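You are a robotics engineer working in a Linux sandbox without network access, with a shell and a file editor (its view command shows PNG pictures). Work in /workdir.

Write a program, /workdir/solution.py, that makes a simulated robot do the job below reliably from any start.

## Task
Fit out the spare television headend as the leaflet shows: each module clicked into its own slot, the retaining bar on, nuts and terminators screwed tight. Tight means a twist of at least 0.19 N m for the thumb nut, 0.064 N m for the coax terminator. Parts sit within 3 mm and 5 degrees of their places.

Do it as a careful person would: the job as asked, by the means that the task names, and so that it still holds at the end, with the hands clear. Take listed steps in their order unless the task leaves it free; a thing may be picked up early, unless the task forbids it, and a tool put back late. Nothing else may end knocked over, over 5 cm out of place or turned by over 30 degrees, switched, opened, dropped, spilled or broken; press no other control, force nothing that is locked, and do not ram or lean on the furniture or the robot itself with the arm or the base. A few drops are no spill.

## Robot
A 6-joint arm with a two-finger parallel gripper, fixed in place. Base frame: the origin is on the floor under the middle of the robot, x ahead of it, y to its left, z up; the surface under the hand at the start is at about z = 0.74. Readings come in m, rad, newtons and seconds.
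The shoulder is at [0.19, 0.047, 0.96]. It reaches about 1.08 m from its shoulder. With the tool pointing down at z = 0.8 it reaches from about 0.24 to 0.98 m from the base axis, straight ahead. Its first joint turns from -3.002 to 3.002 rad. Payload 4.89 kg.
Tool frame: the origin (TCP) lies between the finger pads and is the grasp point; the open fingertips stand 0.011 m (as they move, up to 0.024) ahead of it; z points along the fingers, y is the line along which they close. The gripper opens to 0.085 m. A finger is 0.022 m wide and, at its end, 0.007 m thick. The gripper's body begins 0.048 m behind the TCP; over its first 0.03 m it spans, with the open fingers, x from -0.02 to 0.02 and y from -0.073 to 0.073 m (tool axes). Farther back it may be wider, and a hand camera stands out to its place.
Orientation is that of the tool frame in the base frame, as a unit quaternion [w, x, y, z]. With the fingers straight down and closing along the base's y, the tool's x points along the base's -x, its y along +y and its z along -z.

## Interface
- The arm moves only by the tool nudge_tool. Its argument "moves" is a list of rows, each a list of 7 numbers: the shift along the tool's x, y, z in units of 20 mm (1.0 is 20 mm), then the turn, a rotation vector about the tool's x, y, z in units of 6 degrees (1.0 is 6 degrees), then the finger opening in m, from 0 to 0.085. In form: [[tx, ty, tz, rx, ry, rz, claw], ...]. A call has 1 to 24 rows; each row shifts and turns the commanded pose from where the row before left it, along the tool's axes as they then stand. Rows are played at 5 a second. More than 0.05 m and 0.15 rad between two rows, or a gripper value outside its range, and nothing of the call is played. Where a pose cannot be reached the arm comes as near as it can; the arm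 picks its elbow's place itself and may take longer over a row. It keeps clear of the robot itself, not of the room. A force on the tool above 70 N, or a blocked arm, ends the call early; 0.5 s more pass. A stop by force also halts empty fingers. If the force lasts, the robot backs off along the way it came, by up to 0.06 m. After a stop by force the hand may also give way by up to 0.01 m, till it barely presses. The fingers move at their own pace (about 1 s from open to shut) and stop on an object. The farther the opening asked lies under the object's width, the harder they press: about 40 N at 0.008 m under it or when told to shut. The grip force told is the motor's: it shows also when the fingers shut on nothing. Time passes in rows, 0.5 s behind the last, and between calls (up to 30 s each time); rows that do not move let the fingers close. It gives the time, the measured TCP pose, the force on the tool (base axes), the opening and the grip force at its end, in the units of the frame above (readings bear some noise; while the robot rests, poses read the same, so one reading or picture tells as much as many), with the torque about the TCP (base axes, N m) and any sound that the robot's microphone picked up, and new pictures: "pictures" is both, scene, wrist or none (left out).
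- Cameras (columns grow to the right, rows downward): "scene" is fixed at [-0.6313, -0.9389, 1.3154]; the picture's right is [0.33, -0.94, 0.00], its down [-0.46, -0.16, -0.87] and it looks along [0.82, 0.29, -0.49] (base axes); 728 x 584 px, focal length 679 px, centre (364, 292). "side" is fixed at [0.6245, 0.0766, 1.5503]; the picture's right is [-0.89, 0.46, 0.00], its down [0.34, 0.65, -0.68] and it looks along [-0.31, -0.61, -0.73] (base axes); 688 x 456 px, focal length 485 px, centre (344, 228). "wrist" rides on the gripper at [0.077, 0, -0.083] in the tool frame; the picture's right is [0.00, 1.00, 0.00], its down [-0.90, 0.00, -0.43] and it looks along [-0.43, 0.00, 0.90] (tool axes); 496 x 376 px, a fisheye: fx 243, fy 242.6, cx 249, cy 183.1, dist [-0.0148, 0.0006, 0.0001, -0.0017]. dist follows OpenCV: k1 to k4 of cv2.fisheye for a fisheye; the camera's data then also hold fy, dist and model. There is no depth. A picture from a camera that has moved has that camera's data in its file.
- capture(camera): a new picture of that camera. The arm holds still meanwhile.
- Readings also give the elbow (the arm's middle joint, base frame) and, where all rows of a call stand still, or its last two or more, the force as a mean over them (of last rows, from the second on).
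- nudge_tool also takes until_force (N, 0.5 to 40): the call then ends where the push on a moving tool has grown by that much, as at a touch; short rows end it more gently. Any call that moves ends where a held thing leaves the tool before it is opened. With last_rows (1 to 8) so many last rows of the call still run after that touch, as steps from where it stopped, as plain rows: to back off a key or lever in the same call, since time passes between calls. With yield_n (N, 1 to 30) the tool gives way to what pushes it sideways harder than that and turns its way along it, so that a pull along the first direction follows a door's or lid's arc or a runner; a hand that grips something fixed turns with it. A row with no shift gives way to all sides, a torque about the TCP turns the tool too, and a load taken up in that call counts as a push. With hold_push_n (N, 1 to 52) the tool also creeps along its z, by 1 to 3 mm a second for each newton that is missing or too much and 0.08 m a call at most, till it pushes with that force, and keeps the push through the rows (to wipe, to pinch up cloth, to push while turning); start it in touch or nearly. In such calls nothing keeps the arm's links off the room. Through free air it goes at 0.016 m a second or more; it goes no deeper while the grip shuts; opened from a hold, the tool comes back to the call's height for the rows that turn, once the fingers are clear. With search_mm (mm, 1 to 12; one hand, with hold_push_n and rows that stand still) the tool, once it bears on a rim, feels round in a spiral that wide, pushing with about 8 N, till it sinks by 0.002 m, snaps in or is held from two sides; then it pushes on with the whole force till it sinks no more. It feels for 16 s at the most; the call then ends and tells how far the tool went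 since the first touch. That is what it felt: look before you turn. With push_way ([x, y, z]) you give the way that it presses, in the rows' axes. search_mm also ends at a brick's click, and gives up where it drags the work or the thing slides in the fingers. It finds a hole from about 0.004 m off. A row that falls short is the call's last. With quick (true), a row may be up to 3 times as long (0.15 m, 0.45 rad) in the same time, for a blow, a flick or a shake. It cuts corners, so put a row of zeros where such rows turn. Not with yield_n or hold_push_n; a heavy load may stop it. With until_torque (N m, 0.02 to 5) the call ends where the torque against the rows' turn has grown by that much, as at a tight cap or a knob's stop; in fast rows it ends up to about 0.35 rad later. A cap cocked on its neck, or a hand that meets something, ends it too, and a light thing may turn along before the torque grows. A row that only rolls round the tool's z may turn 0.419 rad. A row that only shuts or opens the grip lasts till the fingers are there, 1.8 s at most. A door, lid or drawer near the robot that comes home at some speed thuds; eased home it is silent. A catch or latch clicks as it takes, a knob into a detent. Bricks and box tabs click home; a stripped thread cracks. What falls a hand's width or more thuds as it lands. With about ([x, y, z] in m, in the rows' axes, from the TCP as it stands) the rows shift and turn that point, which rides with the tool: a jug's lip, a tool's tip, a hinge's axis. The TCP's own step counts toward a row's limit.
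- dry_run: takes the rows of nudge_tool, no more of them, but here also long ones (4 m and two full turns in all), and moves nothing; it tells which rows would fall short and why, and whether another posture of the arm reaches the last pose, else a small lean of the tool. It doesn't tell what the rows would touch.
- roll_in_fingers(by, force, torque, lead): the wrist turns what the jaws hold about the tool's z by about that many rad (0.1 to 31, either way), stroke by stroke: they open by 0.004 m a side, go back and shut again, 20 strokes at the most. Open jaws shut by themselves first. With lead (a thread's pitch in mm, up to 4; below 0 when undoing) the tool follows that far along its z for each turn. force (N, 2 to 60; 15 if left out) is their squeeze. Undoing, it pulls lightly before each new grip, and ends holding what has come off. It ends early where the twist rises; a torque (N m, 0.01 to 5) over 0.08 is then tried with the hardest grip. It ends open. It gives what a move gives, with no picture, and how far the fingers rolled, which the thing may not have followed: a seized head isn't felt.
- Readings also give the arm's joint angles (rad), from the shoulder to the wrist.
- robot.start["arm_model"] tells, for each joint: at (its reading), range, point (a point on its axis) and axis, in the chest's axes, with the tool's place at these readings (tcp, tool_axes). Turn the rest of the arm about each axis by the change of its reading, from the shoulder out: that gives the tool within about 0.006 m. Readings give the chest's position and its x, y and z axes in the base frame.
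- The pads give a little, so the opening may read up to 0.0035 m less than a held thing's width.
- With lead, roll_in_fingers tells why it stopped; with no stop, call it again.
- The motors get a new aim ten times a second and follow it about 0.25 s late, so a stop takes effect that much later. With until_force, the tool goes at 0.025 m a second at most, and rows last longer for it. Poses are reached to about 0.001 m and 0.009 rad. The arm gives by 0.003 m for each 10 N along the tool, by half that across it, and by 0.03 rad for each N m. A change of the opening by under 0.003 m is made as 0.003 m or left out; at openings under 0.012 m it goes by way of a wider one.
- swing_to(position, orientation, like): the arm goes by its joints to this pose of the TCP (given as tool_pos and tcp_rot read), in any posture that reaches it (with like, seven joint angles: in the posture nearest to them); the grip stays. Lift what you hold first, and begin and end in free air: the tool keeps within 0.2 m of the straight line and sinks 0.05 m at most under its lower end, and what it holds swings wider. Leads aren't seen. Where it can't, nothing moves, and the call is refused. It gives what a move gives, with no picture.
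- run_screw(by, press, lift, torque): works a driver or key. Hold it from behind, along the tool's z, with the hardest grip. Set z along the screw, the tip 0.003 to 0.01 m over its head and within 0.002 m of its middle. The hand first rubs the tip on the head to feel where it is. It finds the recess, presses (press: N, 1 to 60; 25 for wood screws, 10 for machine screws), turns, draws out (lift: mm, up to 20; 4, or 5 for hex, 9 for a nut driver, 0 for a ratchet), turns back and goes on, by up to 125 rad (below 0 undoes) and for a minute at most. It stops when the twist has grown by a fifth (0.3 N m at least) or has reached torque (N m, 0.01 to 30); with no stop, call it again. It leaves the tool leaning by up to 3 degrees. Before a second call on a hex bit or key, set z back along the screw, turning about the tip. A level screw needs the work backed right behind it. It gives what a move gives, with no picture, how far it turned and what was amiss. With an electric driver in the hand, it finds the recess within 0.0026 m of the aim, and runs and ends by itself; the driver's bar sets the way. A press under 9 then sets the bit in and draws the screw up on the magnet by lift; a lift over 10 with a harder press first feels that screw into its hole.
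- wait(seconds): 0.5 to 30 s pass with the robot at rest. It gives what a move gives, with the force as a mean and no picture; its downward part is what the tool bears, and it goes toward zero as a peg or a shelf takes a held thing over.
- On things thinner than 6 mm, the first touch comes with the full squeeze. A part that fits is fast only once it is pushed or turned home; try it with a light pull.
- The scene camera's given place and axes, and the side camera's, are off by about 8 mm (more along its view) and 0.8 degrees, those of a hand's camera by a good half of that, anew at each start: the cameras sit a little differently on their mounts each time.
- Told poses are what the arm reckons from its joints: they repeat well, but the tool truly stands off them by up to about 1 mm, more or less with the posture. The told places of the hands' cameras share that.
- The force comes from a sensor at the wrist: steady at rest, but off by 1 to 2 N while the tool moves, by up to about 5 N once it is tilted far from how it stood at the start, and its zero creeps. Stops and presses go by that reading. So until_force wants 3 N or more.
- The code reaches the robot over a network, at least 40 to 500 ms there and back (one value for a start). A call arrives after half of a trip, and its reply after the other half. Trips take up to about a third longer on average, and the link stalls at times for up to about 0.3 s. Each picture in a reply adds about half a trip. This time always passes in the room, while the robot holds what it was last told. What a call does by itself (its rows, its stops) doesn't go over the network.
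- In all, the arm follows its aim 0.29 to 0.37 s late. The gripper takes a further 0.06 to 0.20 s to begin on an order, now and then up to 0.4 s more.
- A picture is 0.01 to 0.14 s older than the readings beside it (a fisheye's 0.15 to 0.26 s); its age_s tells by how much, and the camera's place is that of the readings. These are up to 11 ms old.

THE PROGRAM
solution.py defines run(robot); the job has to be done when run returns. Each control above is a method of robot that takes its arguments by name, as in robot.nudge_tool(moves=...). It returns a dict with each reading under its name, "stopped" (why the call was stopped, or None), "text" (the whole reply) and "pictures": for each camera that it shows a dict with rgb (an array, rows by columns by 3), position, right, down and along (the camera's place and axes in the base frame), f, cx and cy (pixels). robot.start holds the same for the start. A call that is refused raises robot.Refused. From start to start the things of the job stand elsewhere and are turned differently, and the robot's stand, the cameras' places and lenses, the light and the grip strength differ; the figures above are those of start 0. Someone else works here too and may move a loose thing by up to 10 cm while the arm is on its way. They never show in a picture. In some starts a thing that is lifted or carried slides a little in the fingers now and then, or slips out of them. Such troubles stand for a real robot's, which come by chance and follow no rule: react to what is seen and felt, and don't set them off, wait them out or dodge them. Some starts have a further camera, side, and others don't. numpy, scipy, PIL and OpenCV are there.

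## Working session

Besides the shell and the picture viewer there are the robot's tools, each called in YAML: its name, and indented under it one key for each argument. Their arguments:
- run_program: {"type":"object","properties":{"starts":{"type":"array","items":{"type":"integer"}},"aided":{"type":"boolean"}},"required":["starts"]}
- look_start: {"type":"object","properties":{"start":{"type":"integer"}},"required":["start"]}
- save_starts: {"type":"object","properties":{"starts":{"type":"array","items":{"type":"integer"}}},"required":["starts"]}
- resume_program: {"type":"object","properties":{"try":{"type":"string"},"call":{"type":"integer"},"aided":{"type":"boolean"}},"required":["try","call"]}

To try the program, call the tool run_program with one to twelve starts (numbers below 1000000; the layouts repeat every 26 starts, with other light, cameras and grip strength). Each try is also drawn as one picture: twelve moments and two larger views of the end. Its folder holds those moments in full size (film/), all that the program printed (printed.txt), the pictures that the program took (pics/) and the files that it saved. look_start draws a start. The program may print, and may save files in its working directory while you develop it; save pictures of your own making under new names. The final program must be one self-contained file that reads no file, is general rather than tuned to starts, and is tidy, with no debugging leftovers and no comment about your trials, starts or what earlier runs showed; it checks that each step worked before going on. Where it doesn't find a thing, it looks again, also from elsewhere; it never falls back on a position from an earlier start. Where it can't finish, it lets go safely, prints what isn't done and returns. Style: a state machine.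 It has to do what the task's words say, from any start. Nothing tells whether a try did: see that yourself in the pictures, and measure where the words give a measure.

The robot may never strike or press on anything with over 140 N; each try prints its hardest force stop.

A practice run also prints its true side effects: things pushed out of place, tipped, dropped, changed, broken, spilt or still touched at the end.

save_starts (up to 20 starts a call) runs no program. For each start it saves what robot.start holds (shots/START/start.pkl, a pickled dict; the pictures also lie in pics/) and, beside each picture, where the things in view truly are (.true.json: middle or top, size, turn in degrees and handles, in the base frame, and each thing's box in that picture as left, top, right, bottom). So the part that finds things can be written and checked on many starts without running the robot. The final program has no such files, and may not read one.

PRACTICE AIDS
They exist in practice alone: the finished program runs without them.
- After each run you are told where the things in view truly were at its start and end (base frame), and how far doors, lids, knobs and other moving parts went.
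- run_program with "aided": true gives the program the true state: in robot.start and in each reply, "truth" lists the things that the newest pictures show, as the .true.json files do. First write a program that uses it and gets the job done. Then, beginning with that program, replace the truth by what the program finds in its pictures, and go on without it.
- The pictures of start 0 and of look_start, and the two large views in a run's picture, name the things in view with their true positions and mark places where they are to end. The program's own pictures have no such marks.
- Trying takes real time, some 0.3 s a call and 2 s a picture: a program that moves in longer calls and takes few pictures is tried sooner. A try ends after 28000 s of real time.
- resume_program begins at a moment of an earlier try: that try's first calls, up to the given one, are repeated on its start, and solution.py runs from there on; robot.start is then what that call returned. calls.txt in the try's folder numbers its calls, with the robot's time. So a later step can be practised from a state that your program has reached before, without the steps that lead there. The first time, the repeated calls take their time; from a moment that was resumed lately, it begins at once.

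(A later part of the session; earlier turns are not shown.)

```bash
cd /workdir; cat src/g_arm.py src/h_plan.py
```

```text
from h_plan import *  # BUILD-DROP


# --------------------------------------------------------------------------------------------
# The arm
# --------------------------------------------------------------------------------------------
class Setback(Exception):
    """A step did not work; the job looks again and goes on."""


class Dropped(Setback):
    """The held part has left the fingers."""


def tool_pose(reply):
    w, x, y, z = reply["tcp_rot"]
    return pose(reply["tool_pos"], Rotation.from_quat([x, y, z, w]).as_rotvec())


class Arm:
    def __init__(self, robot):
        self.robot = robot
        self.kin = Kinematics(robot.start)
        self.heard = ""  # every sound since this was last cleared
        self.take(robot.start)
        self.aim = self.tool  # the commanded pose, from which the next row counts
        self.claw = min(self.opening, 0.085)
        self.held_width = None
        self.camera = Camera(robot.start["pictures"]["wrist"], self.tool)

    def take(self, reply):
        self.reply = reply
        self.tool = tool_pose(reply)
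        self.q = np.delete(reply["joint angles"], 2)
        self.opening = reply["opening"]
        self.short = any(key.startswith("out of reach") for key in reply)
        self.stopped = reply["stopped"] or "out of reach" * self.short
        self.heard += str(reply.get("heard", ""))
        self.force = np.array(reply.get("mean force", reply["contact_force"]))

    def play(self, poses, still=0, **options):
        """Runs the tool through the poses. Tells whether it got to the end."""
        poses = list(poses)
        poses += [poses[-1] if poses else self.aim] * still
        calls = -(-len(poses) // 24)
        for part in np.array_split(np.arange(len(poses)), calls):
            rows, aim = [], self.aim
            for i in part:
                step, aim = inv(aim) @ poses[i], poses[i]
                rows.append([*(step[:3, 3] / 0.02).tolist(), *(rotvec_of(step) / (6 * DEG)).tolist(), float(self.claw)])
            extra = {key: value for key, value in options.items() if key != "pictures" or part[-1] == len(poses) - 1}
            self.take(self.robot.nudge_tool(moves=rows, **extra))
            self.aim = aim
            trace_call(self, len(rows), extra)  # BUILD-DROP
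            if self.stopped or "hold_push_n" in options:
                self.aim = self.tool
                break
        if self.held_width and self.opening < self.held_width - 5 * MM:
            raise Dropped("it slipped out of the fingers")
        if self.short:
            raise Setback("the arm fell short")
        return not self.stopped

    def line(self, goal, step=0.02, **options):
        distance, angle = gap(self.aim, goal)
        count = int(max(distance / step, angle / 0.1)) + 1
        return self.play([blend(self.aim, goal, (i + 1) / count) for i in range(count)], **options)

    def follow(self, route, step, **options):
        """Runs along joint waypoints, easing in and out at each, and comes to rest."""
        poses = []
        for a, b in zip(route, route[1:]):
            fine = [self.kin.forward(q) for q in np.linspace(a, b, 21)]
            length = np.cumsum([0] + [max(np.divide(gap(A, B), (step, 0.125))) for A, B in zip(fine, fine[1:])])
            if length[-1] > 0.01:
                speeds = np.minimum(1, 0.4 * np.arange(1, int(length[-1]) + 4))
                speeds = np.minimum(speeds, speeds[::-1])
                marks = np.interp(np.cumsum(speeds) / speeds.sum() * length[-1], length, np.linspace(0, 1, 21))
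                poses += [self.kin.forward(a + (b - a) * mark) for mark in [*marks, 1]]
        arrived = self.play(poses, still=2, **options)
        if arrived:
            self.aim = blend(self.aim, self.tool, 0.5)
        return arrived

    def touch(self, goal, force):
        """Creeps toward the goal. Tells whether the tool met something on the way."""
        return not self.line(goal, step=1.5 * MM, until_force=force, still=2)

    def down(self):
        """The way down, in the tool's axes."""
        return (-self.tool[2, :3]).tolist()

    def grip(self, opening):
        self.claw = opening
        self.play([], still=1)

    def roll(self, thread):
        """Screws on what lies between the fingers, and tells by what angle."""
        self.take(self.robot.roll_in_fingers(by=12, torque=thread.torque, lead=thread.pitch))
        self.aim, self.claw = self.tool, self.opening
        trace_call(self, 0, dict(roll=1))  # BUILD-DROP
        return max(self.reply["fingers rolled"], 0.1)

    def look(self):
        """The picture that came with the last reply, or a new one."""
        picture = (self.reply.get("pictures") or {}).get("wrist") or self.robot.capture(camera="wrist")["pictures"]["wrist"]
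        view = View(self.camera, picture, self.tool, self.opening)
        trace_view(self, view, picture)  # BUILD-DROP
        return view


class Pilot:
    """Takes the hand and its load through the known scene."""

    def __init__(self, arm, scene):
        self.arm, self.scene = arm, scene
        self.load = None  # the held part's surface, in the tool's frame

    def space(self):
        return self.scene.space(self.arm.kin)

    def travel(self, goals, opening=None, **options):
        """Goes to the first of the goals to which there is a clear way, and returns it; None if there is none."""
        arm, space = self.arm, self.space()
        opening = arm.claw if opening is None else opening
        width = arm.opening if self.load is not None else min(opening, arm.claw)
        for goal in goals:
            route = space.route(arm.q, goal, width, self.load)
            if route is not None:
                if opening < arm.claw:
                    arm.grip(opening)
                if not arm.follow(route, 0.045 if self.load is None else 0.03, **options):
                    raise Setback(f"the arm was stopped: {arm.stopped}")
                if opening > arm.claw:
                    arm.grip(opening)
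                return goal
        return None

    def reach(self, *goals, **options):
        goal = self.travel(goals, **options)
        if goal is None:
            raise Setback("there is no clear way")
        return goal

    def viewpoints(self, target, distance, wish, roll, subject, unlike):
        """Tool poses for a look at the target, each with a cost."""
        arm = self.arm
        directions = [-UP, wish] + [np.array([np.sin(t) * np.cos(a), np.sin(t) * np.sin(a), -np.cos(t)])
                                    for t in np.radians([14, 28, 42, 56]) for a in np.arange(12) * 30 * DEG]
        points = target[None] if subject is None else apply(subject.pose, subject.kind.facets[0][::4])
        others = [] if subject is None else self.scene.placed(subject)
        for direction in directions:
            if any(direction @ unit(target - view.eye) > np.cos(26 * DEG) for view in unlike):
                continue
            eye = target - distance * direction
            cost = np.arccos(min(1, direction @ wish)) + 1.5 * np.mean(sight(eye, points + 0.01 * unit(eye - points), others, 0) < 1)
            for turn in np.arange(12) * 30 * DEG if roll is None else roll + np.radians([0, 20, -20]):
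                T = frame(eye, (np.cos(turn), np.sin(turn), 0), direction) @ inv(arm.camera.mount)
                q = arm.kin.solve(T) if T[2, 2] < -0.45 else None
                if q is not None and q[2] > 0.3:
                    yield cost + 0.12 * np.abs(q - arm.q).max() + 0.3 * np.arccos(-T[2, 2]), T

    def look_at(self, target, distance, wish=-UP, roll=None, subject=None, unlike=()):
        """A list with one view of the target, from another side than those it is to be unlike; empty if there is no way."""
        arm, space = self.arm, self.space()
        opening = arm.claw if self.load is not None else 0.085
        options = [(cost + 0.6 * (far - 1), T) for far in (1, 1.35, 1.9)
                   for cost, T in self.viewpoints(np.asarray(target), far * distance, unit(wish), roll, subject, unlike)]
        goals = (T for _, T in sorted(options, key=lambda option: option[0]) if space.room(T, opening, self.load) > 0.02)
        wanted = dict(pictures="wrist") if opening <= arm.claw else {}
        return [] if self.travel(itertools.islice(goals, 12), opening, **wanted) is None else [arm.look()]

    def look_round(self, target, distance, count, subject=None, wish=-UP):
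        views = []
        for _ in range(count):
            views += self.look_at(target, distance, wish, subject=subject, unlike=views)
        return views
from f4_scene import *  # BUILD-DROP

# --------------------------------------------------------------------------------------------
# Choosing holds
# --------------------------------------------------------------------------------------------
STAND_OFF = 0.06  # the hand comes to a part, and leaves it, along this much of its own axis
LIFT = 0.025  # a part leaves the table, and comes to it, straight up and down over this height
LET_GO = 0.012  # a module may be let go this far above its seat

TIGHT_SPOT = list(itertools.product((0, 2, 4), (0, -8, 8, -15, 15)))  # mm and degrees by which a hold may be raised and cocked there

Hold = collections.namedtuple("Hold", "cost tool cock")  # the closing fingers turn the part by `cock`, in the tool's frame
Move = collections.namedtuple("Move", "grasp tool cock lift target to_seat")


def load_of(part, T):
    """The part's surface as balls, for its pose in any frame."""
    points = apply(T, part.kind.skin)
    return np.column_stack([points, np.zeros(len(points))])


class Place:
    """A pose in which a part is picked up or put down; it leaves or comes from `rise` above."""

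    def __init__(self, kind, space, T, rise, leeway=((0, 0),)):
        self.kind, self.space, self.pose, self.rise, self.leeway = kind, space, T, rise, leeway
        self.hold = functools.cache(self.best_hold)

    def best_hold(self, grasp):
        kin, tips, reachable = self.space.kin, shift(z=finger_reach(grasp.width)), []
        for (higher, angle), T in itertools.product(self.leeway, self.pose @ self.kind.turns @ grasp.tool):
            cock = tips @ rot_x(angle * DEG) @ inv(tips)
            T = shift(z=higher * MM) @ T @ cock
            q = kin.solve(T) if T[2, 2] < -0.2 else None
            if q is not None:
                posture = 0.4 * (1 + T[2, 2]) + 0.6 * ramp(q[2], 0.6, 0.15) + 0.15 * ramp(abs(q[5]), 0.5, 3)
                reachable.append(Hold(posture + 0.12 * higher + 0.03 * abs(angle), T, cock))
        best = Hold(np.inf, None, None)
        for hold in sorted(reachable, key=lambda hold: hold.cost):
            if hold.cost < best.cost:
                best = min(best, hold._replace(cost=hold.cost + self.crowding(hold.tool, grasp)), key=lambda hold: hold.cost)
        return best

    def crowding(self, T, grasp):
        """The cost of having little room around a tool pose; infinite if the hand cannot come, grip and leave."""
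        stations = [(T, grasp.gape), (T, grasp.width), (shift(z=self.rise) @ T, grasp.width)]
        stations += [(T @ shift(z=-back), grasp.gape) for back in (0.02, 0.04, STAND_OFF)]
        qs = [self.space.kin.solve(S) for S, _ in stations]
        if any(q is None for q in qs) or np.ptp(qs, axis=0).max() > 1.2:
            return np.inf
        least = FAR
        for (S, opening), q in zip(stations, qs):
            least = min(least, self.space.room(S, opening, q=q))
            if least < 0:
                return np.inf
        return 0.5 * ramp(least, 0.006, 0)


class Planner:
    """Finds the next move of a part: to its seat if one hold will do, else to a free spot on the table."""

    def __init__(self, scene, kinematics, part):
        self.scene, self.part, self.kind = scene, part, part.kind
        self.space = scene.space(kinematics, part)
        slack = LET_GO * part.is_module
        self.seat = Place(self.kind, self.space, shift(z=slack) @ scene.seat(part), part.hover - slack)
        self.onward = functools.cache(self.best_onward)
        self.pick = functools.cache(self.best_pick)

    def stops(self):
        """Poses on bare table, well within reach, in which the part may rest."""
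        scene, kind = self.scene, self.kind
        points, bare = scene.floor[::4, ::4].reshape(-1, 3), scene.bare[::4, ::4].ravel()
        reach = np.linalg.norm((points - self.space.kin.base)[:, :2], axis=1)
        room = np.min([bare] + [shape.distance(apply(inv(T), points + 0.01 * UP)) for shape, T in scene.placed(self.part)], axis=0)
        worth = np.minimum(room, 0.15) - 0.5 * np.maximum(abs(reach - 0.55) - 0.1, 0) - 0.1 * np.linalg.norm(points - self.seat.pose[:3, 3], axis=1)
        worth[room < kind.girth / 2 + 0.03] = -np.inf
        stops = []
        while len(stops) < 12 * (1 + len(kind.rests)) and worth.max() > -np.inf:
            point = points[worth.argmax()]
            worth[np.linalg.norm(points - point, axis=1) < 0.15] = -np.inf
            poses = np.array([shift(*point[:2], scene.table) @ turn @ rest for rest in kind.rests for turn in [np.eye(4), *SPINS]])
            for T in poses[kind.unlike(poses, np.zeros(len(poses)), len(poses), MM)]:
                if self.space.solids.room(load_of(self.part, T)) > 0.025:
                    stops.append(Place(kind, self.space, T, LIFT))
        return stops

    def best_onward(self, grasp, stops_left):
        """The cost to the end for the part held in a grasp, and the place where it goes next."""
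        if stops_left == 0:
            return self.seat.hold(grasp).cost if grasp.final else np.inf, self.seat
        options = [(self.pick(stop, stops_left - 1)[0] + stop.hold(grasp).cost, stop)
                   for stop in self.stops if self.pick(stop, stops_left - 1)[0] < np.inf]
        return min(options, key=lambda option: option[0], default=(np.inf, None))

    def best_pick(self, place, stops_left):
        """The cost to the end for the part lying in a place, and the grasp to take it in."""
        best = np.inf, None
        for grasp in self.kind.grasps:
            if grasp.cost < best[0] and (grasp.final or stops_left) and place.hold(grasp).cost < np.inf:
                cost = grasp.cost + place.hold(grasp).cost + self.onward(grasp, stops_left)[0]
                best = min(best, (cost, grasp), key=lambda option: option[0])
        return best

    def lift_off(self):
        """How far the part has to rise to be clear of what it stands in or leans on."""
        rises = np.arange(2 * LIFT if self.part.is_module and self.part.pose[2, 2] > 0.9 else LIFT, 0.13, 0.005)
        return next((r for r in rises if self.space.room_of(load_of(self.part, shift(z=r - 0.008) @ self.part.pose)) > 0.003), rises[-1])

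    def move(self, grasp, hold, lift, held, place):
        """The target is the part's pose: in the chassis's frame for its seat, else in the base frame."""
        target, to_seat = place.hold(grasp).tool @ held, place is self.seat
        return Move(grasp, hold.tool, hold.cock, lift, self.part.seat @ inv(place.pose) @ target if to_seat else target, to_seat)

    def from_rest(self):
        """The first move of a part that lies or stands somewhere; if need be, with less room than usual."""
        part, lift, tight = self.part, self.lift_off(), copy.copy(self.space)
        tight.doubt = -MM
        sources = Place(self.kind, self.space, part.pose, lift), Place(self.kind, tight, part.pose, lift, TIGHT_SPOT)
        for source, stops in itertools.product(sources, range(3)):
            cost, grasp = self.pick(source, stops)
            if cost < np.inf:
                note(f"  plan cost {cost:.2f} stops {stops} grasp {self.kind.grasps.index(grasp)} w{grasp.width * 1e3:.0f} lift {lift:.3f}" + " TIGHT" * (source is sources[1]))  # BUILD-DROP
                hold = source.hold(grasp)
                return self.move(grasp, hold, lift, hold.cock @ inv(hold.tool) @ part.pose, self.onward(grasp, stops)[1])
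        return None

    def drag(self):
        """A pose of the shut fingers on top of the part, and a way to draw it to where it can be gripped; None if there is none."""
        part, space = self.part, self.space
        top = np.r_[part.centre[:2], apply(part.pose, part.shape.corners)[:, 2].max()]
        outward, ring = unit((top - space.kin.base) * (1, 1, 0)), [turn[:3, 0] for turn in [np.eye(4), *SPINS]]
        tools = [frame(top, across, slant(-outward, lean)) @ shift(z=-finger_reach(0)) for lean in (0, 20, 40, 55, 65) for across in ring]
        tools = [shift(z=top[2] - apply(T, Hand.at(0).shape.corners)[:, 2].min()) @ T for T in tools]
        rooms = {(far, k): space.solids.room(load_of(part, shift(*(far * ring[k])) @ part.pose)) for far in (0, 0.015, 0.03, 0.045, 0.06) for k in range(12)}
        options = []
        for far, k in itertools.product((0.03, 0.06), range(12)):
            if all(room > min(rooms[0, k], 0.004) - MM for (at, way), room in rooms.items() if way == k and at <= far):
                end = Place(self.kind, space, shift(*(far * ring[k])) @ part.pose, LIFT)
                options.append((sum(np.exp(-grasp.cost - end.hold(grasp).cost) for grasp in self.kind.grasps) + rooms[far, k], far * ring[k]))
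        for _, way in sorted(options, key=lambda option: -option[0]):
            for T in tools:
                if all(space.room(shift(*(share * way + rise * UP)) @ T, 0) > 0 for share in (0, 0.5, 1) for rise in (0, 0.04)):
                    return T, way
        return None

    def from_hand(self, grasp, held, set_down):
        """The same for a part that is in the fingers already; with `set_down` it goes to the table in any case.

        If the hand cannot lay it flat as it hangs, it is set on an edge, and swings flat between the pads.
        """
        pads = shift(z=finger_reach(grasp.width) - 0.01)
        for swing in (0, 15, -15, 30, -30, 45, -45, 60, -60):
            trial = copy.copy(grasp)
            trial.tool = inv(pads @ rot_y(swing * DEG) @ inv(pads) @ held)
            trial.final = grasp.final and self.kind.fit_for_seat(held)
            for stops in range(set_down or swing != 0, 3):
                cost, place = self.onward(trial, stops)
                if cost < np.inf:
                    note(f"  from hand cost {cost:.2f} stops {stops} swing {swing}")  # BUILD-DROP
                    return self.move(trial, Hold(0, None, None), 0, held, place)
        return None
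```

```bash
cd /workdir; cat src/e_view.py src/tracing.py dev/rec.py dev/b.sh dev/show.py dev/t_s1.py
```

```text
from d_space import *  # BUILD-DROP


# --------------------------------------------------------------------------------------------
# Pictures of the wrist camera
# --------------------------------------------------------------------------------------------
def camera_pose(picture):
    return frame(picture["position"], picture["down"], picture["along"])


class Camera:
    """The wrist camera: where it is told to sit on the tool, and by how much it truly sits off that."""

    def __init__(self, picture, tool):
        self.told = inv(tool) @ camera_pose(picture)
        self.correction = np.eye(4)
        self.table_tone = None
        self.focal = np.float32([picture["f"], picture.get("fy", picture["f"])])
        self.centre = np.float32([picture["cx"], picture["cy"]])
        self.dist = [float(k) for k in picture["dist"]]
        self.size = np.array(picture["rgb"].shape[1::-1])
        self.field = 0.98 * self.size[0] / 2
        pixels = np.stack(np.meshgrid(*map(np.arange, self.size)), axis=-1).astype(float)
        flat = (pixels - self.centre) / self.focal
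        bent = np.maximum(np.linalg.norm(flat, axis=2), 1e-9)
        angles = np.linspace(0, 1.4, 200)
        angle = np.interp(bent, self.bend(angles), angles)
        self.rays = np.dstack([flat * (np.sin(angle) / bent)[..., None], np.cos(angle)])
        self.lit = np.linalg.norm(pixels - self.centre, axis=2) < self.field

    def bend(self, angle):
        (k1, k2, k3, k4), square = self.dist, angle * angle
        return angle * (1 + square * (k1 + square * (k2 + square * (k3 + square * k4))))

    def project(self, points):
        off = np.sqrt(points[..., 0] ** 2 + points[..., 1] ** 2 + 1e-18)
        bent = self.bend(np.minimum(np.arctan2(off, points[..., 2]), 1.4))
        return points[..., :2] * (bent / off)[..., None] * self.focal + self.centre

    @property
    def mount(self):
        return self.told @ self.correction

    def past_fingers(self, opening_mm, mount):
        """1 for the pixels that show the room, 0 for the fingers and the lens's rim."""
        fingers = self.cover(Hand.in_mm(opening_mm).shape, inv(np.reshape(mount, (4, 4))))
        return (self.lit & (cv2.dilate(fingers, np.ones((5, 5), np.uint8)) == 0)).astype(np.float32)

    def balance(self, views):
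        """Takes the commonest colour in the views for the table's, against which all others are judged."""
        tones = np.vstack([view.tones[(view.open > 0) & (self.rays @ view.pose[2, :3] < -0.6)][::7] for view in views])
        counts, a, b = np.histogram2d(tones[:, 1], tones[:, 2], 120, [(-0.45, 0.45)] * 2)
        i, j = np.unravel_index(cv2.GaussianBlur(counts, (0, 0), 1).argmax(), counts.shape)
        self.table_tone = np.median(tones[np.hypot(tones[:, 1] - a[i:i + 2].mean(), tones[:, 2] - b[j:j + 2].mean()) < 0.025], axis=0)

    def cover(self, shape, T):
        """The pixels that a shape covers, given its pose in the camera's frame."""
        mask = np.zeros(self.size[::-1], np.uint8)
        for patch in shape.patches:
            points = apply(T, patch)
            if points[:, 2].max() > 0:
                hull = cv2.convexHull(np.round(self.project(points) * 8).astype(np.int32))
                cv2.fillConvexPoly(mask, hull, 1, shift=3)
        return mask


NEUTRAL = (0.055, 0.047)  # the chroma of grey, less the table's
HUES = dict(  # hue and its tolerance in degrees, and the saturation from which it counts
    red=(-3, 12, 0.35), orange=(-38, 12, 0.42), wood=(-58, 11, 0.17), brass=(-77, 9, 0.22), yellow=(-78, 12, 0.52),
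    green=(-138, 18, 0.25), teal=(180, 14, 0.25), blue=(130, 20, 0.25), purple=(52, 22, 0.22))


class View:
    def __init__(self, camera, picture, tool, opening):
        self.camera, self.tool, self.opening = camera, tool, opening
        self.told = camera_pose(picture)
        self.picture, self.colours = picture["rgb"], {}

    @property
    def rgb(self):
        return self.picture.astype(np.float32)

    @property
    def open(self):
        return self.camera.past_fingers(round(self.opening / MM), tuple(np.round(self.camera.mount, 3).ravel()))

    @property
    def pose(self):
        return self.told @ self.camera.correction

    @property
    def eye(self):
        return self.pose[:3, 3]

    @property
    def tones(self):
        """Brightness and two chromas, as logarithms."""
        return cv2.transform(np.log(self.rgb + 6), np.array([[1 / 3, 1 / 3, 1 / 3], [1, -1, 0], [0, -1, 1]]))

    def shows(self, colour):
        """How well each pixel fits a colour, from 0 to 1."""
        if colour not in self.colours:
            self.colours[colour] = (255 * self.judge(colour)).astype(np.uint8)
        return self.colours[colour] / np.float32(255)

    def judge(self, colour):
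        if colour == "red frame":
            red = cv2.morphologyEx(np.uint8(self.shows("red") > 0.5), cv2.MORPH_CLOSE, np.ones((3, 3), np.uint8))
            for outline in cv2.findContours(red, cv2.RETR_EXTERNAL, cv2.CHAIN_APPROX_SIMPLE)[0]:
                cv2.fillConvexPoly(red, cv2.convexHull(outline), 1)
            return red
        bright, a, b = cv2.split(cv2.GaussianBlur(self.tones, (0, 0), 0.6) - self.camera.table_tone)
        tinge = np.hypot(a, b)
        if np.mean(tinge < 0.02) > 0.05:
            bright -= np.median(bright[tinge < 0.02])
        a, b = a - NEUTRAL[0], b - NEUTRAL[1]
        saturation = np.hypot(a, b)
        if colour in HUES:
            hue, tolerance, least = HUES[colour]
            off = np.abs(wrap(np.arctan2(b, a) - hue * DEG)) / DEG
            return ramp(saturation, 0.75 * least, 1.25 * least) * ramp(off, 1.5 * tolerance, 0.75 * tolerance)
        grey = ramp(tinge - saturation, -0.02, 0.02)
        if colour == "table":
            return (1 - grey) * ramp(tinge, 0.08, 0.05) * ramp(bright, -0.9, -0.6) * ramp(bright, 0.25, 0.15)
        if colour == "light":
            return np.maximum(grey, ramp(bright, 0.15, 0.25)) * ramp(saturation, 0.16, 0.08) * ramp(bright, -0.7, -0.25)
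        return np.maximum(grey, ramp(bright, -0.6, -0.9)) * ramp(saturation, 0.25, 0.12) * ramp(bright, -0.2, -0.45)

    def edge_distances(self):
        """For six slopes, one map under the other: how far each pixel is from an edge of that slope, in quarter pixels."""
        smooth = cv2.GaussianBlur(self.rgb, (0, 0), 0.8)
        dx, dy = cv2.Sobel(smooth, -1, 1, 0), cv2.Sobel(smooth, -1, 0, 1)
        edges = cv2.Canny(np.int16(dx), np.int16(dy), 16, 36, L2gradient=True) > 0
        slope = np.arctan2(2 * np.sum(dx * dy, axis=2), np.sum(dx * dx - dy * dy, axis=2)) / 2 + np.pi / 2
        apart = [np.uint8(~edges | (np.abs(np.sin(slope - k * 30 * DEG)) > 0.42)) for k in range(6)]
        return np.uint8(np.minimum(255, 4 * np.vstack([cv2.distanceTransform(image, cv2.DIST_L2, 3) for image in apart])))

    def project(self, points):
        return self.camera.project(apply(inv(self.pose), points))

    def cover(self, shape, T):
        return self.camera.cover(shape, inv(self.pose) @ T)

    def sees(self, points):
        return sample(self.open, self.project(points)) > 0.99


def sample(image, pixels, smooth=cv2.INTER_LINEAR):
    """The image's values at any array of pixels; zero outside."""
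    count = pixels.size // 2
    grid = np.zeros((count // 256 + 1, 256, 2), np.float32)
    grid.reshape(-1, 2)[:count] = pixels.reshape(-1, 2)
    values = cv2.remap(image, grid, None, smooth).reshape(-1, *image.shape[2:])
    return values[:count].reshape(pixels.shape[:-1] + image.shape[2:])
"""development only: logs calls, pictures and fits"""
import pickle, numpy as np, time, cv2
from a_geom import *
np.set_printoptions(suppress=True,linewidth=200,precision=4)
class LOG:
    f=None; p=None; views=0; calls=0; on=True; truth=None; t0=time.time()
def note(*a):
    if LOG.on=='print': print(*a); return
    if not LOG.on: return
    if LOG.f is None: LOG.f=open('notes.txt','w')
    print(*a,file=LOG.f,flush=True)
def dump(**k):
    if LOG.on is not True: return
    if LOG.p is None: LOG.p=open('log.pkl','wb')
    pickle.dump(k,LOG.p); LOG.p.flush()
KNOWN={'stopped','text','time','tool_pos','tcp_rot','contact_force','moment','opening','grip_force','joint angles','elbow','chest position','chest axes','pictures','truth','mean force','arm_model'}
def trace_call(arm,n,opt):
    l=arm.reply; LOG.calls+=1
    d=(arm.tool[:3,3]-arm.aim[:3,3])*1e3; r=rotvec_of(arm.tool@inv(arm.aim))*1e3
    ex={k.replace('the tool went since the first touch','went'):v for k,v in l.items() if k not in KNOWN and not k.startswith(('joints allow','stopped in'))}
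    o={k:v for k,v in opt.items() if k not in('pictures','push_way')}
    J=lambda a:str(a.tolist()).replace(' ','')
    note(f"   c{LOG.calls} t{l['time']} n{n} p{J((arm.tool[:3,3]*1e3).round(1))} d{J(d.round(1))} r{J(r.round(0).astype(int))} F{J(arm.force.round(1))} o{l['opening']}",o or '',(l['stopped'] or '')[:130],ex or '')
def trace_state(job,state):
    note(f"> {state.__name__} {job.part.name if job.part else ''} t{job.arm.reply['time']:.0f} w{time.time()-LOG.t0:.0f}")
def trace_view(arm,view,pic):
    view.id=LOG.views; LOG.views+=1; LOG.truth=arm.reply.get('truth') or LOG.truth
    dump(kind='view',id=view.id,pic={k:(cv2.imencode('.png',v)[1] if k=='rgb' else v) for k,v in pic.items()},tool=arm.tool,opening=arm.opening,call=LOG.calls,truth=LOG.truth,t=arm.reply['time'])
    note(f'   view {view.id}')
TRUE={'card':'channel card','nut':'thumb nut','terminator':'coax terminator','chassis':'headend chassis'}
def trace_fit(how,thing,fit,views,scene,expected=None):
    msg=''
    if fit.pose is not None:
        c=apply(fit.pose,thing.shape.centre)
        if scene.chassis.pose is not None: msg+=f' at{(apply(inv(scene.chassis.pose),c)*1e3).round().astype(int).tolist()} tilt{np.arccos(np.clip(fit.pose[2,2],-1,1))/DEG:.0f}'.replace(', ',',')
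        if expected is not None:
            D=inv(views[0].tool)@fit.pose@inv(expected)@views[0].tool; msg+=f' slid{(D[:3,3]*1e3).round(1).tolist()}{(rotvec_of(D)/DEG).round(1).tolist()}'.replace(', ',',')
        elif thing.pose is not None: msg+=f' moved {thing.kind.differ(fit.pose,thing.pose)*1e3:.1f}'
        n=TRUE.get(thing.name.split()[-1],thing.name); ts=[np.array(t['centre'])-c for t in LOG.truth or [] if t['name']==n]
        if ts: msg+=f' TRUE{(min(ts,key=np.linalg.norm)*1e3).round(1).tolist()}'.replace(', ',',')
    note(f'  {how} {thing.name} {fit.merit:.2f}{msg} cpu{time.process_time():.0f}')
    dump(kind='fit',how=how,name=thing.name,merit=fit.merit,pose=fit.pose,expected=expected,views=[v.id for v in views],poses={t.name:t.pose for t in scene.things},table=scene.table,correction=views[0].camera.correction,tone=views[0].camera.table_tone,call=LOG.calls)
import sys,glob,pickle,time; sys.path.insert(0,'/workdir/src'); sys.path.insert(0,'/workdir/dev')
from i_job import *
from tile import tile
from data import draw
LOG.on='print'
def records(run):
    f=open(f'/workdir/runs/{run}/log.pkl','rb')
    while True:
        try: yield pickle.load(f)
        except Exception: return
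class Run:
    def __init__(s,run):
        s.V={}; s.F=[]; s.cam=None; s.truth={}
        for r in records(run):
            if r['kind']=='view':
                p=dict(r['pic']); p['rgb']=cv2.imdecode(p['rgb'],1)
                s.cam=s.cam or Camera(p,r['tool']); v=s.V[r['id']]=View(s.cam,p,r['tool'],r['opening']); v.id=r['id']; v.truth=r['truth']; v.call=r['call']
            elif r['kind']=='fit': s.F.append(r)
    def scene(s,f):
        sc=Scene(); sc.table=f['table']; s.cam.correction=f['correction']; s.cam.table_tone=f['tone']
        for t in sc.things: t.pose=f['poses'][t.name]
        return sc,next(t for t in sc.things if t.name==f['name']),[s.V[i] for i in f['views']]
    def fits(s,how=None,name=''): return [f for f in s.F if (how is None or f['how'] in how.split(',')) and name in f['name']]
    def pics(s,f,scale=2,margin=25):
        sc,t,vs=s.scene(f); return [draw(v,[(t.shape,f['pose'])]+([(t.shape,f['expected'])] if f['expected'] is not None else []),scale,margin) for v in vs]
#!/bin/bash
# b.sh run from-pattern lines : brief notes
grep -v '^   view' /workdir/runs/$1/notes.txt | grep -Ev "^   c[0-9]+ .* o[0-9.]+ *$" | sed -n "/$2/,\$p" | grep -Ev "^> (plan|approach|grasp|lift|carry|choose|back_off|plan_again|tick_off) " | sed "s/ cpu.*//; s/stopped in row [0-9]*: \(.\{22\}\)[^{]*/STOP \1/; s/ w[0-9]*\$//; s/ t[0-9.]* n[0-9]* / /; s/ r\[[-0-9,]*\]//; s/'until_force': /uf/; s/{'roll'.*)}/ROLL/; s/the force on the tool //" | head -${3:-50} | cut -c1-${W:-170}
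# show.py run how name first count [scale] [cols] [margin]
from rec import *
R=Run(sys.argv[1]); F=R.fits(sys.argv[2],sys.argv[3])[int(sys.argv[4]):][:int(sys.argv[5])]
scale=float(sys.argv[6]) if len(sys.argv)>6 else 2; cols=int(sys.argv[7]) if len(sys.argv)>7 else 3; margin=int(sys.argv[8]) if len(sys.argv)>8 else 25
ims=[];lab=[]
for f in F:
    if f['pose'] is None: continue
    p=R.pics(f,scale,margin); ims+=p; lab+=[f"{f['how']} {f['merit']:.2f} v{i}" for i in f['views']]
tile(ims,cols,1,labels=lab)
from rec import *
R=Run('020_start54'); F=[f for f in R.fits('find','rear')]
f=F[-3]; print([(x['merit'].round(2),x['views']) for x in F])
sc,t,vs=R.scene(f); t.pose=None
sc.floor=grid(sc.chassis.pose,.85,.6)
P=np.array([.528,-.102,.747]); print(apply(inv(sc.chassis.pose),P))
ims=[]
for v in vs:
    print(v.id,v.sees(P[None]),v.project(P[None]).round(),np.linalg.norm(v.eye-P).round(2))
    if v.sees(P[None])[0]:
        u=v.project(P[None])[0].astype(int); a=np.pad(v.picture,((30,30),(30,30),(0,0)))[u[1]:u[1]+60,u[0]:u[0]+60]; b=np.pad((v.shows('brass')*255).astype(np.uint8),30)[u[1]:u[1]+60,u[0]:u[0]+60]
        ims+=[cv2.resize(a,None,fx=4,fy=4),cv2.resize(np.dstack([b]*3),None,fx=4,fy=4)]
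tile(ims,4,1)
S=[sc.sighting(t,v) for v in vs]
for cloud,odds in itertools.islice(patches_of_colour(t.kind,S,sc.floor,np.array([.007,.01])),12):
    print((apply(inv(sc.chassis.pose),odds@cloud)*1e3).round(),len(cloud),len(sc.views_of(t,odds@cloud,vs)))
```

```bash
cd /workdir; cat src/c_models.py src/d_space.py; cat dev/heldset.py dev/t_h6.py dev/t_h6r.py dev/t_h7.py
```

```text
from b_shape import *  # BUILD-DROP

# --------------------------------------------------------------------------------------------
# The hand, and the things of the job (sizes in mm)
# --------------------------------------------------------------------------------------------
ALONG_X = frame((0, 0, 0), (0, 0, 1), (1, 0, 0))  # a prism's profile in y and z, drawn out along x


def slab(profile, x):
    x0, x1 = (-x / 2, x / 2) if np.isscalar(x) else x
    profile = np.array(profile, float)
    order = cv2.convexHull(profile.astype(np.float32), returnPoints=False).ravel()
    return Prism(profile[order] * MM, x0 * MM, x1 * MM, at=ALONG_X)


def finger_reach(opening):
    """How far the fingertips stand ahead of the TCP."""
    swing = 37.6 - (85 - opening / MM) / 2
    return (11 + 0.94 * (np.sqrt(57.15 ** 2 - swing ** 2) - 43)) * MM


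class Hand:
    """The gripper at one opening: its fingers' shape, and balls that cover it with a safety margin."""

    def __init__(self, opening):
        inner, tip = opening / MM / 2, finger_reach(opening) / MM
        joint = np.array([inner + 7.8, tip - 44.6])
        turn = np.arctan2(37.6, 43) - np.arctan2(joint[0] - 12.7, joint[1] + 76.6)
        knuckle = joint + (17.8, -6.2)
        crank = np.array([30.6, -83.1]) + 31.7 * np.array([np.cos(turn - 0.12), np.sin(turn - 0.12)])

        def link(a, b, radius):
            along = radius * unit(np.subtract(b, a))
            across = np.array([-along[1], along[0]])
            return [end + way * along * k + side * across * (1.4 - k)
                    for end, way in ((a, -1), (b, 1)) for side in (-1, 1) for k in (0.4, 1)]

        pad = [(inner, tip), (inner + 7.2, tip), (inner + 7.8, tip - 37.5), (inner, tip - 37.5)]
        back = [(inner + 7, tip - 3), (inner + 11, tip - 5), (inner + 14.5, tip - 42), (inner + 2, tip - 42)]
        pieces = [(pad, 22, 1.0), (back, 15, 1.5), (link(joint, knuckle, 6.5), 27, 2.5), (link(knuckle, crank, 7), 27, 3),
                  (link(joint, (12.7, -76.6), 6.5), 39, 2.5), (link(crank, (30.6, -83.1), 7), 27, 3)]
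        prisms, balls = [], []
        for profile, width, margin in pieces:
            for side in (-1, 1):
                prisms.append(slab(np.array(profile) * (side, 1), width))
                points = Shape(prisms[-1]).surface((5 if margin < 2 else 11) * MM)
                balls.append(np.column_stack([points, np.full(len(points), margin * MM)]))
        self.pads = len(balls[0]) + len(balls[1])
        self.shape = Shape(*prisms, box(40, 50, (-90, -50)), box(66, 84, (-130, -72)))
        body = [(x, y, -60, 12) for x in (-11, 0, 11) for y in (-15, 0, 15)]
        body += [(x, y, z, 20) for x in (-16, 16) for y in (-24, 0, 24) for z in (-86, -102)]
        body += [(0, 0, z, 46) for z in range(-122, -240, -20)]
        body += [(-42, y, z, 21) for y in (-18, 0, 18) for z in (-101, -116)]
        body += [(x, y, z, r) for y in (-12, 12) for x, z, r in ((81, -99, 22), (88, -112, 20), (55, -122, 16))]
        self.balls = np.vstack(balls + [np.array(body) * MM])

    @staticmethod
    @functools.lru_cache(maxsize=None)
    def in_mm(opening):
        return Hand(opening * MM)

    @staticmethod
    def at(opening):
        return Hand.in_mm(int(np.clip(round(opening / MM), 0, 85)))


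PLATE = 91  # top of the chassis over the table
STUDS, STUD_Y, STUD_TOP, WASHER_TOP = (-175.2, 124.2), -44, 118.5, 95.4
PORT_X, PORTS, PORT_TOP = 166.4, (-16, 26), 104
HANDLE_Y, HANDLE_TOP, FLANGE, BODY = 12.5, 27, 2.5, 72
POCKETS, IN_POCKET = list(itertools.product((-69, -23, 23, 69), (-55, 55))), 85.5
BAR_HEIGHT, NUT_HEIGHT, TERMINATOR_HEIGHT = 14, 17, 20


def chassis_shape():
    """The chassis stands on the origin, its ports toward +x and its studs along the front, at -y."""
    prisms = [box(380, 104, (PLATE - 2, PLATE)), box(380, 76.5, (3, PLATE - 1.5)), box(382, 102, (0, 3))]
    for x in STUDS:
        prisms += [cylinder(5.5, (WASHER_TOP, STUD_TOP), (x, STUD_Y), sides=12),
                   cylinder(15, (WASHER_TOP - 1, WASHER_TOP), (x, STUD_Y), sides=12)]
    for y in PORTS:
        prisms += [cylinder(9, (PLATE + 2.5, PORT_TOP), (PORT_X, y), sides=12),
                   cylinder(14, (PLATE, PLATE + 2.5), sides=6, at=shift(PORT_X * MM, y * MM) @ rot_z(np.pi / 2))]
    return Shape(*prisms)


def module_shape(thick, plug=True):
    """A module hangs from the origin, which lies on the underside of its flange; its handle is toward +y."""
    half = BODY / 2
    profile = [(side * y, z) for side in (-1, 1) for y, z in ((half, 0), (half, 3 - BODY), (half - 3, -BODY))]
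    prisms = [slab(profile, thick), box(thick + 3, (-48, 44), (0, FLANGE)),
              box(12, (HANDLE_Y - 18, HANDLE_Y + 18), (0.5, HANDLE_TOP), bevel=2.5)]
    vents = [(np.array([side * thick / 2, y, -20.5 - 7 * k]) * MM, (0, 1, 0), (side, 0, 0))
             for side in (-1, 1) for y in range(-18, 19, 4) for k in range(6)]
    return Shape(*prisms, *[box(4, (-3, 27), (-BODY - 8, -BODY))] * plug, grooves=vents)


def easel_shape():
    """The leaflet leans back from the origin, toward +y, over its foot."""
    return Shape(box(420, (0, 1), (0, 297), at=rot_x(-28 * DEG)), box(420, (2, 190), (0, 1)))
from c_models import *  # BUILD-DROP

# --------------------------------------------------------------------------------------------
# Keeping clear
# --------------------------------------------------------------------------------------------
PEDESTAL = Shape(box((-300, 170), 480, (0, 805)), cylinder(190, (800, 1040), (60, 0)))
FAR = 0.05  # room beyond this is not told apart


class Solids:
    """Placed shapes, as boxes and cylinders to measure distances from."""

    def __init__(self, placed):
        prisms = [(prism, T @ prism.middle) for shape, T in placed for prism in shape.prisms]
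        self.origin = np.array([T[:3, 3] for _, T in prisms])
        self.axes = np.array([T[:3, :3] for _, T in prisms])
        self.half = np.array([prism.half for prism, _ in prisms])
        self.rounding = np.array([prism.rounding for prism, _ in prisms])
        self.extent = np.einsum("nij,nj->ni", np.abs(self.axes), self.half)

    def room(self, balls):
        """The least distance from any of the balls (x, y, z, radius)."""
        points, radius = balls[:, :3], balls[:, 3:]
        low, high = (points - radius).min(axis=0) - FAR, (points + radius).max(axis=0) + FAR
        near = np.all((self.origin + self.extent > low) & (self.origin - self.extent < high), axis=1)
        if not near.any():
            return FAR
        out = np.abs((points - self.origin[near, None]) @ self.axes[near]) - self.half[near, None]
        rounding = self.rounding[near, None]

        def joined(a, b):
            return np.sqrt(np.maximum(a, 0) ** 2 + np.maximum(b, 0) ** 2) + np.minimum(np.maximum(a, b), 0)

        distance = joined(joined(out[..., 0] + rounding, out[..., 1] + rounding) - rounding, out[..., 2])
        return min(FAR, (distance - radius.T).min())


def carried(T, balls):
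    return np.column_stack([apply(T, balls[:, :3]), balls[:, 3]])


class Space:
    """The room that the table, the placed shapes and the robot itself leave to the arm."""

    def __init__(self, kinematics, table, placed):
        self.kin, self.table = kinematics, table
        self.doubt = 2 * MM  # how far the shapes may stand off their measured places
        self.solids = Solids(list(placed) + [(PEDESTAL, np.eye(4))])

    def room_of(self, balls):
        return min(self.solids.room(balls) - self.doubt, (balls[:, 2] - balls[:, 3]).min() - self.table)

    def arm_room(self, q):
        shoulder, elbow, wrist, tool = self.kin.links(q)
        upper = apply(shoulder, [(0, self.kin.offset, z) for z in np.linspace(0, self.kin.upper, 8)])
        fore = apply(elbow, [(0, 0.01, z) for z in np.linspace(0, self.kin.fore, 8)])
        joints = apply(wrist, [(0, self.kin.offset, 0), (self.kin.wrist, self.kin.offset, 0)])
        hand = apply(tool, [(0, 0, 0.0), (0, 0.045, -0.06), (0, -0.045, -0.06), (0.07, 0, -0.11), (0, 0, -0.15)])
        apart = np.linalg.norm(hand[:, None] - np.vstack([upper, fore]), axis=2).min()
        balls = np.column_stack([np.vstack([fore[3:], joints]), np.full(7, 0.07)])
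        return min(self.room_of(balls), apart - 0.095)

    def room(self, T, opening, load=None, q=None):
        """Room left to the hand, its load (balls in the tool frame) and the arm; below zero if there is none."""
        q = self.kin.solve(T) if q is None else q
        if q is None:
            return -1.0
        hand = Hand.at(opening).balls
        room = self.room_of(carried(T, hand if load is None else np.vstack([hand, load])))
        return room if room < -FAR else min(room, self.arm_room(q))

    def raised(self, T, rise):
        """Joint angles for the pose lifted by `rise`, drawn in toward the base where the reach needs it."""
        inward = -unit(np.r_[T[:2, 3] - self.kin.base[:2], 0])
        for pull in (0, 0.02, 0.05, 0.09, 0.14, -0.04, -0.08):
            q = self.kin.solve(shift(*(rise * UP + pull * inward)) @ T)
            if q is not None:
                return q
        return None

    def route(self, q_from, goal, opening, load=None, margin=0.018):
        """Joint waypoints of the lowest clear way to the goal, or None."""
        q_to, start = self.kin.solve(goal), self.kin.forward(q_from)
        if q_to is None or self.room(goal, opening, load, q_to) < -4 * MM:
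            return None
        ends = [(T[:3, 3], self.room(T, opening, load, q)) for T, q in ((start, q_from), (goal, q_to))]
        slack = min(0, self.kin.slack(q_from)) - 0.02

        def need(point):
            """Near its ends the way may have as little room as they have."""
            needs = [(np.linalg.norm(point - end), room - 1.5 * MM) for end, room in ends]
            return min(margin, *[room if far < 0.12 else max(room, 0) + 0.2 * (far - 0.1) for far, room in needs])

        def clear(a, b):
            count = int(np.abs(b - a) @ (1.0, 0.9, 0.6, 0.35, 0.3, 0.2) / 0.015) + 1
            for i in sorted(range(count + 1), key=lambda i: (i % 4, i)):
                q = a + (b - a) * i / count
                T = self.kin.forward(q)
                if self.kin.slack(q) < slack or self.room(T, opening, load, q) < need(T[:3, 3]):
                    return False
            return True

        def over(q, T, room):
            rises = [(0, q)] + [(rise, self.raised(T, rise)) for rise in (0.025, 0.05, 0.08, 0.11, 0.15, 0.2, 0.27, 0.35)]
            return [(rise, top, functools.cache(functools.partial(clear, q, top)))
                    for rise, top in rises if top is not None and (room > -4 * MM or rise > 0.06)]

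        def across(a, b):
            """Straight on, or else round the robot's post."""
            if all(self.kin.slack(q) >= slack for q in np.linspace(a, b, 20)):
                return [a, b]
            behind, ahead = sorted((a, b), key=lambda q: q[0])
            return [a, np.r_[min(ahead[0], -1.75), behind[1:]], b]

        pairs = itertools.product(over(q_from, start, ends[0][1]), over(q_to, goal, ends[1][1]))
        for (_, up, can_rise), (_, down, can_sink) in sorted(pairs, key=lambda pair: pair[0][0] + pair[1][0]):
            way = across(up, down)
            if can_rise() and can_sink() and all(map(clear, way, way[1:])):
                return [q_from, *way, q_to]
        return None
from rec import *
from held import true_of
import pickle
def build(runs):
    out=[]
    for run in runs:
        R=Run(run); F=[f for f in R.fits('held')]; seen=set()
        for f in F:
            if f['views'][0] in seen: continue
            seen.add(f['views'][0])
            sc,t,vs=R.scene(f); v=vs[0]
            tr=true_of(v,t.name,apply(f['expected'],t.shape.centre))
            ch=[x for x in v.truth if x['name']=='headend chassis']
            if tr: out.append(dict(run=run,id=v.id,name=t.name,pic=dict(position=v.told[:3,3],down=v.told[:3,1],along=v.told[:3,2],rgb=v.picture),cam=R.cam,tool=v.tool,opening=v.opening,expected=f['expected'],truth=tr,correction=f['correction'],tone=f['tone']))
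    return out
def load():
    S=pickle.load(open('/tmp/held.pkl','rb')); sc=Scene()
    for c in S:
        c['cam'].correction=c['correction']; c['cam'].table_tone=c['tone']
        yield c,sc,next(t for t in sc.things if t.name==c['name']),View(c['cam'],c['pic'],c['tool'],c['opening'])
if __name__=='__main__':
    S=build(sys.argv[1:]); pickle.dump(S,open('/tmp/held.pkl','wb')); print(len(S))
from heldset import *
import sys,time
LOG.on=False
k=int(sys.argv[1]); out=[]
for i,(c,sc,t,v) in enumerate(load()):
    if i%2!=k or not t.is_module: continue
    v.id=0; exp=inv(v.tool)@c['expected']; t0=time.time()
    h=sc.in_fingers(t,v,exp)
    err=inv(v.tool)[:3,:3]@(np.array(c['truth']['centre'])-apply(v.tool@h,t.shape.centre))*1e3
    out.append((i,c['run'][-2:],t.name,err,gap(h,exp)[1]/DEG,time.time()-t0))
pickle.dump(out,open(f'/tmp/h6_{k}.pkl','wb'))
import pickle,numpy as np
np.set_printoptions(suppress=True,precision=1)
R=sorted(pickle.load(open('/tmp/h6_0.pkl','rb'))+pickle.load(open('/tmp/h6_1.pkl','rb')),key=lambda r:r[0])
E=np.array([np.linalg.norm(r[3]) for r in R]); print(len(R),'median',np.median(E).round(2),'p90',np.quantile(E,.9).round(2),'n>3',(E>3).sum(),'cpu',np.mean([r[5] for r in R]).round(2))
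for r in R:
    if np.linalg.norm(r[3])>2.8: print(r[0],r[1],r[2],r[3],round(r[4],1))
from heldset import *
import sys,time
LOG.on=False
want=[int(a) for a in sys.argv[1:]]; ims=[]
for i,(c,sc,t,v) in enumerate(load()):
    if i not in want: continue
    v.id=0; exp=inv(v.tool)@c['expected']
    h=sc.in_fingers(t,v,exp); pads=shift(z=finger_reach(v.opening)-.01)
    print(i,t.name,'true tilt',c['truth'].get('tilt'))
    for a in range(-20,21,4):
        T0=v.tool@h@rot_y(a*DEG)
        T,sup=fit_edges(t.shape,T0,[v],[],(2,.4,2,.3,2,.3),v.tool,reaches=(5,3,2,1.5))
        err=inv(v.tool)[:3,:3]@(np.array(c['truth']['centre'])-apply(T,t.shape.centre))*1e3
        D=inv(pads)@inv(v.tool)@T@inv(exp)@pads
        print('  ',a,f'sup {sup:.2f} n {len(outline_in(v,t.shape,T,[])[0])} swing {rotvec_of(D)[1]/DEG:.1f} slide {(D[:3,3]*1e3).round(1)} err {err.round(1)} tilt {np.arccos(T[2,2])/DEG:.1f}')
```

```bash
cd /workdir/dev; ls ../runs | tr '\n' ' '; cat held.py | head -20; export OMP_NUM_THREADS=1; timeout 500 python heldset.py $(ls ../runs | grep -E '^0(18|19|20)_')
```

```text
002_start1 004_start0 005_start3 005_start4 005_start5 005_start6 006_start3 007_start3 008_start3 009_start3 010_start3 011_start0 011_start1 011_start10 011_start11 011_start16 011_start2 011_start22 011_start24 011_start4 011_start5 011_start7 011_start9 012_start10 012_start5 013_start10 013_start5 014_start1 014_start10 014_start2 014_start4 014_start5 014_start9 015_start26 015_start27 015_start28 015_start29 015_start30 015_start31 015_start32 015_start33 015_start34 015_start35 016_start27 016_start29 017_start27 018_start36 018_start37 018_start38 018_start39 018_start40 018_start41 019_start36 019_start37 019_start41 019_start48 019_start63 019_start74 020_start48 020_start52 020_start53 020_start54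 020_start55 020_start56 020_start57 020_start58 020_start59 020_start60 020_start61 020_start62 # lists how far each held part truly stood from where it was expected (tool frame)
from rec import *
from tracing import TRUE
def true_of(v,name,c):
    n=TRUE.get(name.split()[-1],name); ts=[t for t in v.truth if t['name']==n]
    return min(ts,key=lambda t:np.linalg.norm(np.array(t['centre'])-c)) if ts else None
if __name__=='__main__':
  for run in sys.argv[1:]:
    R=Run(run); F=R.fits('held')
    for i in range(0,len(F),2):
        f=F[i]; sc,t,vs=R.scene(f); v=vs[0]
        c=apply(f['expected'],t.shape.centre); tr=true_of(v,t.name,c)
        if tr is None: continue
        e=v.tool[:3,:3].T@(np.array(tr['centre'])-c)*1e3
        ea=v.tool[:3,:3].T@(np.array(tr['centre'])-apply(f['pose'],t.shape.centre))*1e3
        tilt=np.arccos(np.clip(f['expected'][2,2],-1,1))/DEG
        if max(np.linalg.norm(e),np.linalg.norm(ea))>3.2: print(run[-2:],i,t.name,f"v{v.id} exp{e.round(1)} near{ea.round(1)} tilt {tilt:.0f}/{tr.get('tilt',0)} m {f['merit']:.2f} {F[i+1]['merit']:.2f}")
344
```

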